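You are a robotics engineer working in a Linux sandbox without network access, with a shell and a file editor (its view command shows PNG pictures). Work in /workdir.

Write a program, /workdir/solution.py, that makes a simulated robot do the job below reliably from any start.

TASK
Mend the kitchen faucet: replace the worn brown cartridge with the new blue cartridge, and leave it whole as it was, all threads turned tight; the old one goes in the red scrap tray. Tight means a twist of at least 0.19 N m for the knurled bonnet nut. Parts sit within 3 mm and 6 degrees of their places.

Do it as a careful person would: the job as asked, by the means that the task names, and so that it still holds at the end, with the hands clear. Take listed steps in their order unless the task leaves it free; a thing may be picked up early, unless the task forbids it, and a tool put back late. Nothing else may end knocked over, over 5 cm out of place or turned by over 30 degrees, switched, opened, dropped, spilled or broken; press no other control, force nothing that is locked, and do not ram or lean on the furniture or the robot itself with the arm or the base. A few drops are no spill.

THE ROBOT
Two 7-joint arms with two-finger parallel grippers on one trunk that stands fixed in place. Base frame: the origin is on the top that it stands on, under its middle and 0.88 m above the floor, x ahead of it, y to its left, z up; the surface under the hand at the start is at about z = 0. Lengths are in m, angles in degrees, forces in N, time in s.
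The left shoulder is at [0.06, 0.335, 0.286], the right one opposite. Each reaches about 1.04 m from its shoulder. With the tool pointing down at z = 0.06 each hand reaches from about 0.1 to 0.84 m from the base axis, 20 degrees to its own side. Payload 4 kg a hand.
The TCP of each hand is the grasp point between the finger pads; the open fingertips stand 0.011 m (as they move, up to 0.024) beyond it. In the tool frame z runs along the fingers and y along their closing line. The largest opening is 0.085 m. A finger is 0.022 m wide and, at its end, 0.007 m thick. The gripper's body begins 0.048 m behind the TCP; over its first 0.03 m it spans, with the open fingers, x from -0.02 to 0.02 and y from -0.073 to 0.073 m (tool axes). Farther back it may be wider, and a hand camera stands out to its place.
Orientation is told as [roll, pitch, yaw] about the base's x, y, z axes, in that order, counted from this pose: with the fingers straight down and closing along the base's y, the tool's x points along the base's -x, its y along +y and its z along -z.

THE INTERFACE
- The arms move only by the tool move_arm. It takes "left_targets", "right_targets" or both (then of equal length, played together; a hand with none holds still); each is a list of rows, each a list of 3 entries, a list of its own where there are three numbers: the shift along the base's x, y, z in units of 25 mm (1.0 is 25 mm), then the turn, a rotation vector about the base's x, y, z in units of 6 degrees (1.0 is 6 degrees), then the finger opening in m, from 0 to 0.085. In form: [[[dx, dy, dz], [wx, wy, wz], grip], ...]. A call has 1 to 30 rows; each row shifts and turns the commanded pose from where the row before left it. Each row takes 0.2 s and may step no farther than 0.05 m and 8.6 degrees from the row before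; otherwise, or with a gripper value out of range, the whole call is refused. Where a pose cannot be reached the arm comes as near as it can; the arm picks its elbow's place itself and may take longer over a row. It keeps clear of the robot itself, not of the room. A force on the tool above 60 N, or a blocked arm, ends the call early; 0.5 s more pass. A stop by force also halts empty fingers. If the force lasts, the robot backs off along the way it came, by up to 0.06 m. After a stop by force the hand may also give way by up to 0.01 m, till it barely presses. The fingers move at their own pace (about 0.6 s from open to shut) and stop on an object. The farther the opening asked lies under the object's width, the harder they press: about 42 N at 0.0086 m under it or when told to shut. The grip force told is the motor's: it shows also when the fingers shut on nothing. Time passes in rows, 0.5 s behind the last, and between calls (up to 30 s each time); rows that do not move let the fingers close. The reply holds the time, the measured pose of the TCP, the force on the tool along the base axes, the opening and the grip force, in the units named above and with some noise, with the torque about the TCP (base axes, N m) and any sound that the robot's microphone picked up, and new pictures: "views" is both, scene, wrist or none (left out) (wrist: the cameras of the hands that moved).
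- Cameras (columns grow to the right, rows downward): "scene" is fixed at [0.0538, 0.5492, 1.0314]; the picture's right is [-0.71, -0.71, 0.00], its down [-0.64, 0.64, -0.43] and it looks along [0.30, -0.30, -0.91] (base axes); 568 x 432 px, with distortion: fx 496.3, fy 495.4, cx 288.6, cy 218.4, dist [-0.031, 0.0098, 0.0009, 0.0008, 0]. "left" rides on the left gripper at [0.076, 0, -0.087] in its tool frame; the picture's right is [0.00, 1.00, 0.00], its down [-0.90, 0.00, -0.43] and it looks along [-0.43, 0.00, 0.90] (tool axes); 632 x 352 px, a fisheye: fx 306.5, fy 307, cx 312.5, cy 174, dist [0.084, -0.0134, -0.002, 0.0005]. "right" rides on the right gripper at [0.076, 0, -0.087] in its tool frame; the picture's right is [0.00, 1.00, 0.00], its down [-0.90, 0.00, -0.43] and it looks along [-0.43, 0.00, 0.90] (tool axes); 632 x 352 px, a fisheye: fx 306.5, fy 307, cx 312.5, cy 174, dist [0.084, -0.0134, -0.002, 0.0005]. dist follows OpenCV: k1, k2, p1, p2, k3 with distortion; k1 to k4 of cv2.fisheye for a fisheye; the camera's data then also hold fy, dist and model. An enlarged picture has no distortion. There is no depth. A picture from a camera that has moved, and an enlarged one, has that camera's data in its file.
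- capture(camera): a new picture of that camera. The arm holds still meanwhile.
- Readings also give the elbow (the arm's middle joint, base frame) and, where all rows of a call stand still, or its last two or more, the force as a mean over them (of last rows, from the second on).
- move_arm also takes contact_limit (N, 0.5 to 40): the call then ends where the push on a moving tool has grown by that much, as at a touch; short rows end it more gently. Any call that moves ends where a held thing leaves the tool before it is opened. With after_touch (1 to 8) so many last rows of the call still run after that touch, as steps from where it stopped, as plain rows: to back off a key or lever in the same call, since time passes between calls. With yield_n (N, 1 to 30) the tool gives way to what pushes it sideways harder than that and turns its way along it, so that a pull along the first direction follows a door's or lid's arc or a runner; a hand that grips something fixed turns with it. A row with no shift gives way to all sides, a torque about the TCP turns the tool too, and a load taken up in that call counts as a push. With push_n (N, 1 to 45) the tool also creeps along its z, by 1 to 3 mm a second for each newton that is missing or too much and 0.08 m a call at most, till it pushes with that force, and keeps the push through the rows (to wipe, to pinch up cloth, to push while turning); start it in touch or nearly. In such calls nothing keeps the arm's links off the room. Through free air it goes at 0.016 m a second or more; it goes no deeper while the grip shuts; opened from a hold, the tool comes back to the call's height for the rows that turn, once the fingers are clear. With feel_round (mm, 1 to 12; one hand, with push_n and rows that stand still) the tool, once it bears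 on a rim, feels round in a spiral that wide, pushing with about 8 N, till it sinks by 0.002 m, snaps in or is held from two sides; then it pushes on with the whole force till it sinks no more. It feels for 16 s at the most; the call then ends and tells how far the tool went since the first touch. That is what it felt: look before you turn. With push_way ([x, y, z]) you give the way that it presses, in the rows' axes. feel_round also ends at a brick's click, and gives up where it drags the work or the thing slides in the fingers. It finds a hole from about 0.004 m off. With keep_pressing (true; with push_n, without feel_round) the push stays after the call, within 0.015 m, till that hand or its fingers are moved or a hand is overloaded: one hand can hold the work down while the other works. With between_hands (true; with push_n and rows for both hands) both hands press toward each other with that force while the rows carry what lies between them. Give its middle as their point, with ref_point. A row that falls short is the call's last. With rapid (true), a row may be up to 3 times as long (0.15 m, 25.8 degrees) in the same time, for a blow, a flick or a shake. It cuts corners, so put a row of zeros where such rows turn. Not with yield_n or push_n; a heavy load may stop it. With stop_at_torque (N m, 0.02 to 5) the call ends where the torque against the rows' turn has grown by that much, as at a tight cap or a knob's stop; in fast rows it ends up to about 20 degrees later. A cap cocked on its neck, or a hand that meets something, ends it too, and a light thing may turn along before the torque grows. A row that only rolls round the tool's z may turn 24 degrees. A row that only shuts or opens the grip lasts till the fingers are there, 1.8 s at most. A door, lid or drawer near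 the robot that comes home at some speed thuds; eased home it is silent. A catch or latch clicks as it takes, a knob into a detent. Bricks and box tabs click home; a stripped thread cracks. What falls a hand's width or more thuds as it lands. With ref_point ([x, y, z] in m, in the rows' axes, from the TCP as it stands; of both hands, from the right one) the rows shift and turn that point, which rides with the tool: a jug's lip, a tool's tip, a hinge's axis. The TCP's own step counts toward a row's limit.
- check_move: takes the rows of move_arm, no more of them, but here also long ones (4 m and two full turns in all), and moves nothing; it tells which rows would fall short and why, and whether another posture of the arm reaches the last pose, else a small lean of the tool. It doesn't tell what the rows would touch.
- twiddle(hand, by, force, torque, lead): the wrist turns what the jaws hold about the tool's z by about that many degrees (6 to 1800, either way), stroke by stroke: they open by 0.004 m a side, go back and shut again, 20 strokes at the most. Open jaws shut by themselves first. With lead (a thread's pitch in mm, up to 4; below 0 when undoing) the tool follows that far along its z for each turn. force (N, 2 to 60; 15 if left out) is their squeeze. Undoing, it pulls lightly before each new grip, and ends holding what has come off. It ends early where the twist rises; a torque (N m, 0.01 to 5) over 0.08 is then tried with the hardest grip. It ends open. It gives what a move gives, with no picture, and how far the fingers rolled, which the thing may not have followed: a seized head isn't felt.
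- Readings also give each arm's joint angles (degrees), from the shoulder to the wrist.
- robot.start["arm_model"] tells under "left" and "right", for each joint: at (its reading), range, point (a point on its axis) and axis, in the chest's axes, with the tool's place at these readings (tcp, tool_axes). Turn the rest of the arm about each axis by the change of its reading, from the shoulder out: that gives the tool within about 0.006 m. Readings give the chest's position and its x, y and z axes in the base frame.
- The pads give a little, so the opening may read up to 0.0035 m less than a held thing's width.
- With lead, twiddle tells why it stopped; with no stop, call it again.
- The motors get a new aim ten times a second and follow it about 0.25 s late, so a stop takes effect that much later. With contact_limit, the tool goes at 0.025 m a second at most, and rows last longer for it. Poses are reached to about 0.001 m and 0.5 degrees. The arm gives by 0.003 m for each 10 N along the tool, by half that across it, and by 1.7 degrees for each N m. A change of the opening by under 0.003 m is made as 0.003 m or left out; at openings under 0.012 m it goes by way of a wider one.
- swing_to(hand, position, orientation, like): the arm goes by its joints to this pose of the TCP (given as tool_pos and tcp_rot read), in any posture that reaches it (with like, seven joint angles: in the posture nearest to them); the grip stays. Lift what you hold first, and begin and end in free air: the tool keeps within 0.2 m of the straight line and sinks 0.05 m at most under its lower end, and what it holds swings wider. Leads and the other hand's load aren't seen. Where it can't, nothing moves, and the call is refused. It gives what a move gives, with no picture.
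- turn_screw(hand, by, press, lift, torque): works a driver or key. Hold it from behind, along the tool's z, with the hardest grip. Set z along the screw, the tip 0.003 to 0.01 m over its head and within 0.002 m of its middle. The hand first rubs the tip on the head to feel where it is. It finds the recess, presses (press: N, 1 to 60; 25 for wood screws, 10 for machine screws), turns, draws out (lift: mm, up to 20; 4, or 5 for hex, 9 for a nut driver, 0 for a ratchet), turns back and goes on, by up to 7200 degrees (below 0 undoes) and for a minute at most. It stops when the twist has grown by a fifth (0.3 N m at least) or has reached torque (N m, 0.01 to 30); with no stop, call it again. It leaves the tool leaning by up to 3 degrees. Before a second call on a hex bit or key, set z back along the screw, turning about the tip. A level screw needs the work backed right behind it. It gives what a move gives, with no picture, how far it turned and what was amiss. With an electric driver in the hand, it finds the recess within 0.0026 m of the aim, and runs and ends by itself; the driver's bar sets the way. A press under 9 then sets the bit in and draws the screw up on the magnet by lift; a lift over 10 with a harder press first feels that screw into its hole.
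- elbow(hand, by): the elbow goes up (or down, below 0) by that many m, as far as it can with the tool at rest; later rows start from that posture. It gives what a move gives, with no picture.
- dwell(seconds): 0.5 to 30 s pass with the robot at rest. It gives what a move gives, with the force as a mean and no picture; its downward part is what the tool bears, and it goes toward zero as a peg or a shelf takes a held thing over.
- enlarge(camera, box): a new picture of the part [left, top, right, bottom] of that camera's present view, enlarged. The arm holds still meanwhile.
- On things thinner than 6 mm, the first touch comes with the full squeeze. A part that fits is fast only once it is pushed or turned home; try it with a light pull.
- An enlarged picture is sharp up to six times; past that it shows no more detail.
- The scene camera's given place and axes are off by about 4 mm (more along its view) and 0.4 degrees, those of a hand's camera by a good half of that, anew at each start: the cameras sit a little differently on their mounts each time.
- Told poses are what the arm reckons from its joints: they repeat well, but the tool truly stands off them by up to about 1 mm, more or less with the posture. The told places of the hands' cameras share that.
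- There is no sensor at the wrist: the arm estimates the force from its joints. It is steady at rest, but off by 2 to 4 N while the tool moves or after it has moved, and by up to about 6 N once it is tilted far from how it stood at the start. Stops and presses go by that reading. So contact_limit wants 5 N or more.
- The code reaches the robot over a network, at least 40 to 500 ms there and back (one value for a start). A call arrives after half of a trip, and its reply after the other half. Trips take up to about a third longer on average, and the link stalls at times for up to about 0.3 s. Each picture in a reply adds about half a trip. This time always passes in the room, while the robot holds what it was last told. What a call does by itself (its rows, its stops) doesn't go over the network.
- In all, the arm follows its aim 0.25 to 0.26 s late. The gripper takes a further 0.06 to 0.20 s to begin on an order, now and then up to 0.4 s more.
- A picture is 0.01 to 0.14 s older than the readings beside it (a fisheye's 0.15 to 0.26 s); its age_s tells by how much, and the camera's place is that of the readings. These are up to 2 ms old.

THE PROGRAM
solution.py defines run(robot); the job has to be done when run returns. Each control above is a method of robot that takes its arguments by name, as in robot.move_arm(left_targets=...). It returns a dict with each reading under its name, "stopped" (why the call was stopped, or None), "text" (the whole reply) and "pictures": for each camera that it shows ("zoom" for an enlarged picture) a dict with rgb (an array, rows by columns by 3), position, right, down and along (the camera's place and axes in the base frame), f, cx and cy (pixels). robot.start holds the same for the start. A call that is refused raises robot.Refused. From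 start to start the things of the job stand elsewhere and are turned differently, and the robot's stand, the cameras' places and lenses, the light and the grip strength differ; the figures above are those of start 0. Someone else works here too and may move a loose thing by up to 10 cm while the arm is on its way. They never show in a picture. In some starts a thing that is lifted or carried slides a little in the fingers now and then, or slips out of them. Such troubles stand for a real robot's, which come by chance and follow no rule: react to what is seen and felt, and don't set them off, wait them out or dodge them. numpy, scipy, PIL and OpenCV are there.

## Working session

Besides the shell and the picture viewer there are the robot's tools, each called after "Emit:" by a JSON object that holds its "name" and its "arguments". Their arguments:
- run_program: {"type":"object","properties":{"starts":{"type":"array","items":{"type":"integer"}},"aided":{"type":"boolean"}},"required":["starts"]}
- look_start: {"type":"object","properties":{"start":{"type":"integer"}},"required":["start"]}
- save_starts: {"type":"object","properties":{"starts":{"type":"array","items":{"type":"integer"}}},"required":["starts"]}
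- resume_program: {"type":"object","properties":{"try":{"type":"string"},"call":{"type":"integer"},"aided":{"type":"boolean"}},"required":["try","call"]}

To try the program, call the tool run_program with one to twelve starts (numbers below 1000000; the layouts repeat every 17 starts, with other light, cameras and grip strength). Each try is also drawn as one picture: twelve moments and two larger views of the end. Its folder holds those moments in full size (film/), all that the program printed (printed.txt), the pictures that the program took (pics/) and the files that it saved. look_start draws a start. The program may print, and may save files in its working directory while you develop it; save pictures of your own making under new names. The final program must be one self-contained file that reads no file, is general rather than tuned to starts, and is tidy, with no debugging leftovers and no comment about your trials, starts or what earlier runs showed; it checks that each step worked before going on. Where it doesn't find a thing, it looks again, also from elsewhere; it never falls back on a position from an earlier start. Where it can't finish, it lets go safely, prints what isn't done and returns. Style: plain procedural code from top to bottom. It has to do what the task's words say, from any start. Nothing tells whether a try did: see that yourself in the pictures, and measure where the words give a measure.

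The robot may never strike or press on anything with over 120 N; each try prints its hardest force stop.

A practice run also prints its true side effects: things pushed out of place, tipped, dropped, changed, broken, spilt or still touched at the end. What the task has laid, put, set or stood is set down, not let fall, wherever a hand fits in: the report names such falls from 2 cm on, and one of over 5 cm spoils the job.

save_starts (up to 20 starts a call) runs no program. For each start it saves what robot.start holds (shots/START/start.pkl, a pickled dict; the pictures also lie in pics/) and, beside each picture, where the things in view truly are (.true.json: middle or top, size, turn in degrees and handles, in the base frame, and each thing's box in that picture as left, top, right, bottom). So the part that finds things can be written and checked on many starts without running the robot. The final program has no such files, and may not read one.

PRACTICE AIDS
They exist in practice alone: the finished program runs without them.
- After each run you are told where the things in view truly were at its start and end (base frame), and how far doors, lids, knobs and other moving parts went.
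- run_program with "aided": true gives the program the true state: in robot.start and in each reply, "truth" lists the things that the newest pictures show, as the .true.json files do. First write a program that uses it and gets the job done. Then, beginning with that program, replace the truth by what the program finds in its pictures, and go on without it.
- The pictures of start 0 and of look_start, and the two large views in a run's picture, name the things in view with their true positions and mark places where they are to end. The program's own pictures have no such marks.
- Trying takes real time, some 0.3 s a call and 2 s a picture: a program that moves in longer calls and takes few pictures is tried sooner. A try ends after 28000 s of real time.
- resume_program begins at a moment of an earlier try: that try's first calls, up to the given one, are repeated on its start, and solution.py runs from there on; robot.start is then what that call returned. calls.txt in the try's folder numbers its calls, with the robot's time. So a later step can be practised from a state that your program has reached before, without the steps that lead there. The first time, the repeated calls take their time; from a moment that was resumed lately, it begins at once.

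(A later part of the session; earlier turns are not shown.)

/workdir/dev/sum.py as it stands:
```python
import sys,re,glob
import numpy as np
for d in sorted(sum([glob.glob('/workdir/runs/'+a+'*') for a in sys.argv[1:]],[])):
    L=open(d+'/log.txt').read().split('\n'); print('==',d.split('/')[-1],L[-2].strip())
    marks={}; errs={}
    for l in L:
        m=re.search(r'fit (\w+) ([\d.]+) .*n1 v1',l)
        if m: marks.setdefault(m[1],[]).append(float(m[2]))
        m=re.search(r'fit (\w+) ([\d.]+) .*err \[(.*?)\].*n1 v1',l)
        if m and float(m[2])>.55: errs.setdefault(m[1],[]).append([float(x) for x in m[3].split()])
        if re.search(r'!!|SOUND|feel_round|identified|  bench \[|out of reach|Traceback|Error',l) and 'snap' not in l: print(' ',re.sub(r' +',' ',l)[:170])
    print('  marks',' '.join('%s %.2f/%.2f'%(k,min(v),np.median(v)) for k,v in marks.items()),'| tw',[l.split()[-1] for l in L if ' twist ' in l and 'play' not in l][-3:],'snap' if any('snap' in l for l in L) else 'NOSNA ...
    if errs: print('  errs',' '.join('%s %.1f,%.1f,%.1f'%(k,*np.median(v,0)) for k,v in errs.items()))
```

Emit:
{"name": "run_program", "arguments": {"starts": [0,3,5,7,9,11], "aided": true}}

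```text
start 0: the program ran to its end; ended at 741 s after 367 calls; force stops 0; side effects: none; picture: runs/013_start0/film.png
truly, at the start (base frame, m): new blue cartridge middle [0.199, 0.274, 0.053], turned -76.0 degrees; dome cover middle [0.318, 0.413, 0.112], turned -91.0 degrees; lever handle middle [0.285, 0.414, 0.155], turned -91.0 degrees; red scrap tray top [0.304, 0.123, 0.019], turned -91.0 degrees; tape measure middle [0.577, 0.027, 0.38], turned -111.0 degrees; carpenters pencil middle [0.571, -0.083, 0.364], turned -178.0 degrees; voltage pen middle [0.582, 0.517, 0.37], turned 179.0 degrees; laser measure middle [0.583, 0.417, 0.374], turned 179.0 degrees; outlet tester middle [0.549, 0.157, 0.377], turned -91.0 degrees; laser measure button middle [0.599, 0.417, 0.391], slid to -0.0 (shut 0.0, open 0.003); moisture meter middle [0.581, 0.617, 0.373], turned 179.0 degrees; moisture meter button middle [0.608, 0.617, 0.389], slid to -0.0 (shut 0.0, open 0.003); line laser middle [0.581, 0.287, 0.408], turned 179.0 degrees; line laser switch middle [0.591, 0.287, 0.463], turned to -25.0 degrees (shut -25.0, open 25.0); sander switch middle [0.484, 0.083, 0.108], turned to -25.0 degrees (shut -25.0, open 25.0); stud finder middle [0.588, 0.737, 0.376], turned 179.0 degrees
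truly, at the end (base frame, m): new blue cartridge middle [0.317, 0.413, 0.117], turned -92.0 degrees; dome cover middle [0.318, 0.414, 0.112], turned -91.0 degrees; lever handle middle [0.285, 0.413, 0.156], turned -90.0 degrees; worn brown cartridge middle [0.306, 0.125, 0.057], turned -91.0 degrees; faucet body middle [0.27, 0.414, 0.058], turned -91.0 degrees; faucet job board middle [0.309, 0.413, 0.015], turned -91.0 degrees; laser measure middle [0.583, 0.417, 0.374], turned 179.0 degrees; faucet leaflet middle [0.555, 0.427, 0.133], turned -92.0 degrees; laser measure button middle [0.599, 0.417, 0.391], slid to -0.0 (shut 0.0, open 0.003); voltage pen middle [0.582, 0.517, 0.37], turned 179.0 degrees; line laser middle [0.581, 0.287, 0.408], turned 179.0 degrees; voltage pen button middle [0.63, 0.516, 0.383], slid to -0.0 (shut 0.0, open 0.003); moisture meter middle [0.581, 0.617, 0.373], turned 179.0 degrees; line laser switch middle [0.591, 0.287, 0.463], turned to -25.0 degrees (shut -25.0, open 25.0); outlet tester middle [0.549, 0.157, 0.377], turned -91.0 degrees; moisture meter button middle [0.608, 0.617, 0.389], slid to -0.0 (shut 0.0, open 0.003)
truly, parts that move: laser measure button slides from 0 (shut) to 3 (open) mm: -0 at the start, -0 to -0 on the way, -0 at the end; moisture meter button slides from 0 (shut) to 3 (open) mm: -0 at the start, -0 to -0 on the way, -0 at the end; line laser switch turns from -25 (shut) to 25 (open) degrees: -25 at the start, -25 to -25 on the way, -25 at the end; sander switch turns from -25 (shut) to 25 (open) degrees: -25 at the start, -25 to -25 on the way, -25 at the end; sanding pad turns from 0 (shut) to 360 (open) degrees: -0 at the start, -0 to -0 on the way, -0 at the end; sander battery gauge button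 slides from 0 (shut) to 2 (open) mm: -0 at the start, -0 to -0 on the way, -0 at the end; staple gun lever turns from 0 (shut) to 24 (open) degrees: -0 at the start, -0 to -0 on the way, -0 at the end; voltage pen button slides from 0 (shut) to 3 (open) mm: -0 at the start, -0 to -0 on the way, -0 at the end
The faucet is mended.

start 3: the program ran to its end; ended at 203 s after 111 calls; force stops 0; side effects: none; picture: runs/013_start3/film.png
truly, at the start (base frame, m): new blue cartridge middle [0.424, -0.281, 0.053], turned -164.0 degrees; dome cover middle [0.33, -0.219, 0.112], turned -83.0 degrees; lever handle middle [0.297, -0.223, 0.155], turned -83.0 degrees; red scrap tray top [0.353, -0.508, 0.019], turned -83.0 degrees; outlet tester middle [0.592, -0.442, 0.377], turned -83.0 degrees; moisture meter middle [0.564, 0.018, 0.373], turned -173.0 degrees; voltage pen middle [0.579, -0.081, 0.37], turned -173.0 degrees; line laser middle [0.607, -0.31, 0.408], turned -173.0 degrees; tape measure middle [0.637, -0.568, 0.38], turned -103.0 degrees; moisture meter button middle [0.592, 0.021, 0.389], slid to -0.0 (shut 0.0, open 0.003); laser measure middle [0.593, -0.18, 0.374], turned -173.0 degrees; voltage pen button middle [0.626, -0.076, 0.383], slid to -0.0 (shut 0.0, open 0.003); laser measure button middle [0.608, -0.179, 0.391], slid to -0.0 (shut 0.0, open 0.003); stud finder middle [0.556, 0.137, 0.376], turned -173.0 degrees; stud finder button middle [0.571, 0.139, 0.395], slid to -0.0 (shut 0.0, open 0.003); carpenters pencil middle [0.645, -0.678, 0.364], turned -170.0 degrees
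truly, at the end (base frame, m): new blue cartridge middle [0.424, -0.281, 0.053], turned -164.0 degrees; pressure ring middle [0.33, -0.219, 0.123], turned -83.0 degrees; dome cover middle [0.33, -0.219, 0.112], turned -83.0 degrees; lever handle middle [0.315, -0.053, 0.035], turned -85.0 degrees; worn brown cartridge middle [0.328, -0.219, 0.117], turned -83.0 degrees; red scrap tray top [0.353, -0.508, 0.019], turned -83.0 degrees; moisture meter middle [0.564, 0.018, 0.373], turned -173.0 degrees; tees drawer middle [0.523, 0.476, 0.385], slid to 0.0 (shut 0.0, open 0.133); voltage pen middle [0.579, -0.081, 0.37], turned -173.0 degrees; elbows drawer middle [0.508, 0.606, 0.385], slid to 0.0 (shut 0.0, open 0.133); brads drawer middle [0.523, 0.476, 0.307], slid to -0.0 (shut 0.0, open 0.133); moisture meter button middle [0.592, 0.021, 0.389], slid to -0.0 (shut 0.0, open 0.003); faucet body middle [0.282, -0.224, 0.058], turned -83.0 degrees; pucks drawer middle [0.508, 0.606, 0.307], slid to 0.0 (shut 0.0, open 0.133); laser measure middle [0.593, -0.18, 0.374], turned -173.0 degrees; faucet leaflet middle [0.57, -0.135, 0.133], turned -84.0 degrees
truly, parts that move: moisture meter button slides from 0 (shut) to 3 (open) mm: -0 at the start, -0 to -0 on the way, -0 at the end; voltage pen button slides from 0 (shut) to 3 (open) mm: -0 at the start, -0 to -0 on the way, -0 at the end; laser measure button slides from 0 (shut) to 3 (open) mm: -0 at the start, -0 to -0 on the way, -0 at the end; stud finder button slides from 0 (shut) to 3 (open) mm: -0 at the start, -0 to -0 on the way, -0 at the end; tees drawer slides from 0 (shut) to 133 (open) mm: 0 at the start, 0 to 0 on the way, 0 at the end; elbows drawer slides from 0 (shut) to 133 (open) mm: 0 at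 the start, 0 to 0 on the way, 0 at the end; brads drawer slides from 0 (shut) to 133 (open) mm: -0 at the start, -0 to -0 on the way, -0 at the end; pucks drawer slides from 0 (shut) to 133 (open) mm: 0 at the start, 0 to 0 on the way, 0 at the end
Trying anew: the hand cannot get to where it should.
Trying anew: the hand cannot get to where it should.
Trying anew: the hand cannot get to where it should.
Trying anew: the hand cannot get to where it should.
Trying anew: the hand cannot get to where it should.
Trying anew: the hand cannot get to where it should.
Trying anew: the hand cannot get to where it should.
Trying anew: the hand cannot get to where it should.
Trying anew: the hand cannot get to where it should.
Trying anew: the hand cannot get to where it should.
Trying anew: the hand cannot get to where it should.
Trying anew: the hand cannot get to where it should.
Trying anew: the hand cannot get to where it should.
Trying anew: the hand cannot get to where it should.
Trying anew: the hand cannot get to where it should.
Trying anew: the hand cannot get to where it should.
Stopped: the lever could not be brought to its place. Not done: take off the lever, take off the dome cover, take off the bonnet nut, take off the pressure ring, take off the worn cartridge, put on the new cartridge, put on the pressure ring, put on the bonnet nut, put on the dome cover, put on the lever.

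start 5: the program ran to its end; ended at 2708 s after 1281 calls; force stops 0; side effects: none; picture: runs/013_start5/film.png
truly, at the start (base frame, m): new blue cartridge middle [0.278, 0.399, 0.053], turned -148.0 degrees; dome cover middle [0.216, 0.537, 0.112], turned -76.0 degrees; lever handle middle [0.184, 0.528, 0.155], turned -76.0 degrees; red scrap tray top [0.278, 0.253, 0.019], turned -76.0 degrees; line laser middle [0.503, 0.484, 0.408], turned -166.0 degrees; line laser switch middle [0.513, 0.487, 0.463], turned to -25.0 degrees (shut -25.0, open 25.0); outlet tester middle [0.506, 0.351, 0.377], turned -76.0 degrees; carpenters pencil middle [0.59, 0.124, 0.364], turned -163.0 degrees; laser measure middle [0.471, 0.61, 0.374], turned -166.0 degrees; laser measure button middle [0.486, 0.614, 0.391], slid to -0.0 (shut 0.0, open 0.003); tape measure middle [0.568, 0.232, 0.38], turned -96.0 degrees; voltage pen middle [0.444, 0.706, 0.37], turned -166.0 degrees; staple gun lever middle [0.598, 0.07, 0.134], turned to -0.0 degrees (shut 0.0, open 24.0); voltage pen button middle [0.49, 0.718, 0.383], slid to -0.0 (shut 0.0, open 0.003); sander switch middle [0.463, 0.262, 0.108], turned to -25.0 degrees (shut -25.0, open 25.0); filled panel middle [0.299, 0.03, 0.01], turned -73.0 degrees
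truly, at the end (base frame, m): new blue cartridge middle [0.215, 0.537, 0.117], turned -76.0 degrees; pressure ring middle [0.217, 0.537, 0.123], turned -75.0 degrees; dome cover middle [0.209, 0.783, 0.042], turned -76.0 degrees; knurled bonnet nut middle [0.198, 0.703, 0.038], turned -39.0 degrees; lever handle middle [0.159, 0.847, 0.035], turned -76.0 degrees; worn brown cartridge middle [0.276, 0.252, 0.057], turned -76.0 degrees; red scrap tray top [0.279, 0.253, 0.019], turned -76.0 degrees; moisture meter middle [0.416, 0.803, 0.373], turned -166.0 degrees; voltage pen middle [0.444, 0.706, 0.37], turned -166.0 degrees; faucet body middle [0.17, 0.525, 0.058], turned -76.0 degrees; moisture meter button middle [0.443, 0.809, 0.389], slid to -0.0 (shut 0.0, open 0.003); laser measure middle [0.471, 0.61, 0.374], turned -166.0 degrees; faucet job board middle [0.207, 0.534, 0.015], turned -76.0 degrees; faucet leaflet middle [0.443, 0.648, 0.133], turned -77.0 degrees; laser measure button middle [0.486, 0.614, 0.391], slid to -0.0 (shut 0.0, open 0.003); line laser middle [0.503, 0.484, 0.408], turned -166.0 degrees
truly, parts that move: line laser switch turns from -25 (shut) to 25 (open) degrees: -25 at the start, -25 to -25 on the way, -25 at the end; laser measure button slides from 0 (shut) to 3 (open) mm: -0 at the start, -0 to -0 on the way, -0 at the end; staple gun lever turns from 0 (shut) to 24 (open) degrees: -0 at the start, -0 to -0 on the way, -0 at the end; voltage pen button slides from 0 (shut) to 3 (open) mm: -0 at the start, -0 to -0 on the way, -0 at the end; sander switch turns from -25 (shut) to 25 (open) degrees: -25 at the start, -25 to -25 on the way, -25 at the end; moisture meter button slides from 0 (shut) to 3 (open) mm: -0 at the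 start, -0 to -0 on the way, -0 at the end; sanding pad turns from 0 (shut) to 360 (open) degrees: -0 at the start, -0 to -0 on the way, -0 at the end; sander battery gauge button slides from 0 (shut) to 2 (open) mm: -0 at the start, -0 to -0 on the way, -0 at the end
Stopped: the bonnet nut could not be brought to its place. Not done: put on the bonnet nut, put on the dome cover, put on the lever.

start 7: the program ran to its end; ended at 680 s after 351 calls; force stops 0; side effects: none; picture: runs/013_start7/film.png
truly, at the start (base frame, m): new blue cartridge middle [0.166, 0.186, 0.053], turned 178.0 degrees; dome cover middle [0.263, 0.383, 0.112], turned -88.0 degrees; lever handle middle [0.229, 0.382, 0.155], turned -88.0 degrees; red scrap tray top [0.263, 0.093, 0.019], turned -88.0 degrees; voltage pen middle [0.522, 0.5, 0.37], turned -178.0 degrees; laser measure middle [0.528, 0.4, 0.374], turned -178.0 degrees; laser measure button middle [0.544, 0.401, 0.391], slid to -0.0 (shut 0.0, open 0.003); moisture meter middle [0.515, 0.6, 0.373], turned -178.0 degrees; voltage pen button middle [0.569, 0.502, 0.383], slid to -0.0 (shut 0.0, open 0.003); tape measure middle [0.541, 0.01, 0.38], turned -108.0 degrees; outlet tester middle [0.507, 0.139, 0.377], turned -88.0 degrees; moisture meter button middle [0.542, 0.601, 0.389], slid to -0.0 (shut 0.0, open 0.003); carpenters pencil middle [0.54, -0.1, 0.364], turned -175.0 degrees; sander switch middle [0.446, 0.062, 0.108], turned to -25.0 degrees (shut -25.0, open 25.0); line laser middle [0.532, 0.27, 0.408], turned -178.0 degrees; stud finder middle [0.516, 0.72, 0.376], turned -178.0 degrees
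truly, at the end (base frame, m): new blue cartridge middle [0.261, 0.382, 0.117], turned -88.0 degrees; dome cover middle [0.263, 0.383, 0.112], turned -88.0 degrees; lever handle middle [0.23, 0.382, 0.156], turned -88.0 degrees; worn brown cartridge middle [0.262, 0.091, 0.057], turned -87.0 degrees; red scrap tray top [0.263, 0.093, 0.019], turned -88.0 degrees; faucet body middle [0.215, 0.381, 0.058], turned -88.0 degrees; faucet job board middle [0.253, 0.382, 0.015], turned -88.0 degrees; laser measure middle [0.528, 0.4, 0.374], turned -178.0 degrees; faucet leaflet middle [0.498, 0.443, 0.133], turned -90.0 degrees; laser measure button middle [0.544, 0.401, 0.391], slid to -0.0 (shut 0.0, open 0.003); voltage pen middle [0.522, 0.5, 0.37], turned -178.0 degrees; line laser middle [0.532, 0.27, 0.408], turned -178.0 degrees; voltage pen button middle [0.569, 0.502, 0.383], slid to -0.0 (shut 0.0, open 0.003); moisture meter middle [0.515, 0.6, 0.373], turned -178.0 degrees; line laser switch middle [0.542, 0.271, 0.463], turned to -25.0 degrees (shut -25.0, open 25.0); outlet tester middle [0.507, 0.139, 0.377], turned -88.0 degrees
truly, parts that move: laser measure button slides from 0 (shut) to 3 (open) mm: -0 at the start, -0 to -0 on the way, -0 at the end; voltage pen button slides from 0 (shut) to 3 (open) mm: -0 at the start, -0 to -0 on the way, -0 at the end; moisture meter button slides from 0 (shut) to 3 (open) mm: -0 at the start, -0 to -0 on the way, -0 at the end; sander switch turns from -25 (shut) to 25 (open) degrees: -25 at the start, -25 to -25 on the way, -25 at the end; line laser switch turns from -25 (shut) to 25 (open) degrees: -25 at the start, -25 to -25 on the way, -25 at the end; stud finder button slides from 0 (shut) to 3 (open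) mm: -0 at the start, -0 to -0 on the way, -0 at the end; sanding pad turns from 0 (shut) to 360 (open) degrees: -0 at the start, -0 to -0 on the way, -0 at the end; spares drawer slides from 0 (shut) to 133 (open) mm: 0 at the start, 0 to 0 on the way, 0 at the end
The faucet is mended.

start 9: the program ran to its end; ended at 262 s after 110 calls; force stops 0; side effects: none; picture: runs/013_start9/film.png
truly, at the start (base frame, m): new blue cartridge middle [0.421, 0.139, 0.053], turned -53.0 degrees; dome cover middle [0.441, 0.332, 0.112], turned -103.0 degrees; lever handle middle [0.408, 0.34, 0.155], turned -103.0 degrees; red scrap tray top [0.364, 0.052, 0.019], turned -103.0 degrees; outlet tester middle [0.611, 0.032, 0.377], turned -103.0 degrees; sander switch middle [0.531, -0.026, 0.108], turned to -25.0 degrees (shut -25.0, open 25.0); tape measure middle [0.61, -0.101, 0.38], turned -123.0 degrees; moisture meter middle [0.741, 0.474, 0.373], turned 167.0 degrees; voltage pen middle [0.721, 0.376, 0.37], turned 167.0 degrees; red scrap tray middle [0.364, 0.052, 0.029], turned -103.0 degrees; laser measure middle [0.7, 0.278, 0.374], turned 167.0 degrees; moisture meter button middle [0.768, 0.468, 0.389], slid to -0.0 (shut 0.0, open 0.003); line laser middle [0.67, 0.152, 0.408], turned 167.0 degrees; laser measure button middle [0.716, 0.275, 0.391], slid to -0.0 (shut 0.0, open 0.003); voltage pen button middle [0.767, 0.365, 0.383], slid to -0.0 (shut 0.0, open 0.003); carpenters pencil middle [0.58, -0.207, 0.364], turned 170.0 degrees
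truly, at the end (base frame, m): new blue cartridge middle [0.421, 0.139, 0.053], turned -53.0 degrees; dome cover middle [0.441, 0.332, 0.112], turned -103.0 degrees; knurled bonnet nut middle [0.441, 0.332, 0.111], turned -103.0 degrees; lever handle middle [0.533, 0.634, 0.035], turned -103.0 degrees; worn brown cartridge middle [0.439, 0.332, 0.117], turned -103.0 degrees; red scrap tray top [0.364, 0.052, 0.019], turned -103.0 degrees; spares drawer middle [0.828, 0.792, 0.307], slid to 0.0 (shut 0.0, open 0.133); wedges drawer middle [0.828, 0.792, 0.385], slid to 0.0 (shut 0.0, open 0.133); charged battery middle [0.647, 0.887, 0.026], turned 164.0 degrees; charged battery release button middle [0.705, 0.871, 0.016], slid to -0.0 (shut 0.0, open 0.003); stud finder middle [0.774, 0.59, 0.376], turned 167.0 degrees; flat battery gauge button middle [0.731, 0.844, 0.015], slid to -0.0 (shut 0.0, open 0.002); flat battery middle [0.793, 0.852, 0.026], turned 171.0 degrees; toe kick panel middle [0.475, 0.846, 0.008], turned -103.0 degrees; moisture meter middle [0.741, 0.474, 0.373], turned 167.0 degrees; battery charger middle [0.837, 1.007, 0.025], turned 167.0 degrees
truly, parts that move: sander switch turns from -25 (shut) to 25 (open) degrees: -25 at the start, -25 to -25 on the way, -25 at the end; moisture meter button slides from 0 (shut) to 3 (open) mm: -0 at the start, -0 to -0 on the way, -0 at the end; laser measure button slides from 0 (shut) to 3 (open) mm: -0 at the start, -0 to -0 on the way, -0 at the end; voltage pen button slides from 0 (shut) to 3 (open) mm: -0 at the start, -0 to -0 on the way, -0 at the end; sanding pad turns from 0 (shut) to 360 (open) degrees: -0 at the start, -0 to -0 on the way, -0 at the end; spares drawer slides from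 0 (shut) to 133 (open) mm: 0 at the start, 0 to 0 on the way, 0 at the end; sander battery gauge button slides from 0 (shut) to 2 (open) mm: -0 at the start, -0 to -0 on the way, -0 at the end; sander battery release button slides from 0 (shut) to 3 (open) mm: -0 at the start, -0 to -0 on the way, -0 at the end
Trying anew: the dome cover is not where it was.
Stopped: the dome cover lies where the hand cannot take it. Not done: take off the dome cover, take off the bonnet nut, take off the pressure ring, take off the worn cartridge, put on the new cartridge, put on the pressure ring, put on the bonnet nut, put on the dome cover, put on the lever.

start 11: the program ran to its end; ended at 754 s after 357 calls; force stops 0; side effects: none; picture: runs/013_start11/film.png
truly, at the start (base frame, m): new blue cartridge middle [0.466, -0.36, 0.053], turned -29.0 degrees; dome cover middle [0.381, -0.189, 0.112], turned -81.0 degrees; lever handle middle [0.348, -0.195, 0.155], turned -81.0 degrees; red scrap tray top [0.417, -0.477, 0.019], turned -81.0 degrees; outlet tester middle [0.653, -0.401, 0.377], turned -81.0 degrees; moisture meter middle [0.604, 0.057, 0.373], turned -171.0 degrees; voltage pen middle [0.623, -0.041, 0.37], turned -171.0 degrees; tape measure middle [0.703, -0.525, 0.38], turned -101.0 degrees; laser measure middle [0.641, -0.14, 0.374], turned -171.0 degrees; sander switch middle [0.601, -0.485, 0.108], turned to -25.0 degrees (shut -25.0, open 25.0); line laser middle [0.662, -0.268, 0.408], turned -171.0 degrees; stud finder middle [0.591, 0.176, 0.376], turned -171.0 degrees; red scrap tray middle [0.417, -0.477, 0.029], turned -81.0 degrees; carpenters pencil middle [0.715, -0.634, 0.364], turned -168.0 degrees; faucet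 body middle [0.333, -0.197, 0.058], turned -81.0 degrees; faucet leaflet middle [0.603, -0.125, 0.133], turned -81.0 degrees
truly, at the end (base frame, m): new blue cartridge middle [0.38, -0.189, 0.117], turned -81.0 degrees; dome cover middle [0.381, -0.189, 0.112], turned -81.0 degrees; lever handle middle [0.348, -0.195, 0.156], turned -81.0 degrees; worn brown cartridge middle [0.416, -0.478, 0.057], turned -81.0 degrees; red scrap tray top [0.417, -0.477, 0.019], turned -81.0 degrees; faucet body middle [0.334, -0.197, 0.058], turned -81.0 degrees; faucet job board middle [0.371, -0.191, 0.015], turned -81.0 degrees; faucet leaflet middle [0.603, -0.125, 0.133], turned -81.0 degrees; line laser middle [0.662, -0.268, 0.408], turned -171.0 degrees; spares drawer middle [0.563, 0.384, 0.307], slid to 0.0 (shut 0.0, open 0.133); moisture meter middle [0.604, 0.057, 0.373], turned -171.0 degrees; outlet tester middle [0.653, -0.401, 0.377], turned -81.0 degrees; red scrap tray middle [0.417, -0.477, 0.029], turned -81.0 degrees; sander switch middle [0.601, -0.485, 0.108], turned to -25.0 degrees (shut -25.0, open 25.0); glue block middle [0.192, 0.518, 0.018], turned -76.0 degrees; charged battery middle [0.36, 0.403, 0.026], turned -174.0 degrees
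truly, parts that move: sander switch turns from -25 (shut) to 25 (open) degrees: -25 at the start, -25 to -25 on the way, -25 at the end; spares drawer slides from 0 (shut) to 133 (open) mm: 0 at the start, 0 to 0 on the way, 0 at the end; sanding pad turns from 0 (shut) to 360 (open) degrees: -0 at the start, -0 to -0 on the way, -0 at the end; sander battery gauge button slides from 0 (shut) to 2 (open) mm: -0 at the start, -0 to -0 on the way, -0 at the end; staple gun lever turns from 0 (shut) to 24 (open) degrees: -0 at the start, -0 to -0 on the way, -0 at the end
The faucet is mended.
```

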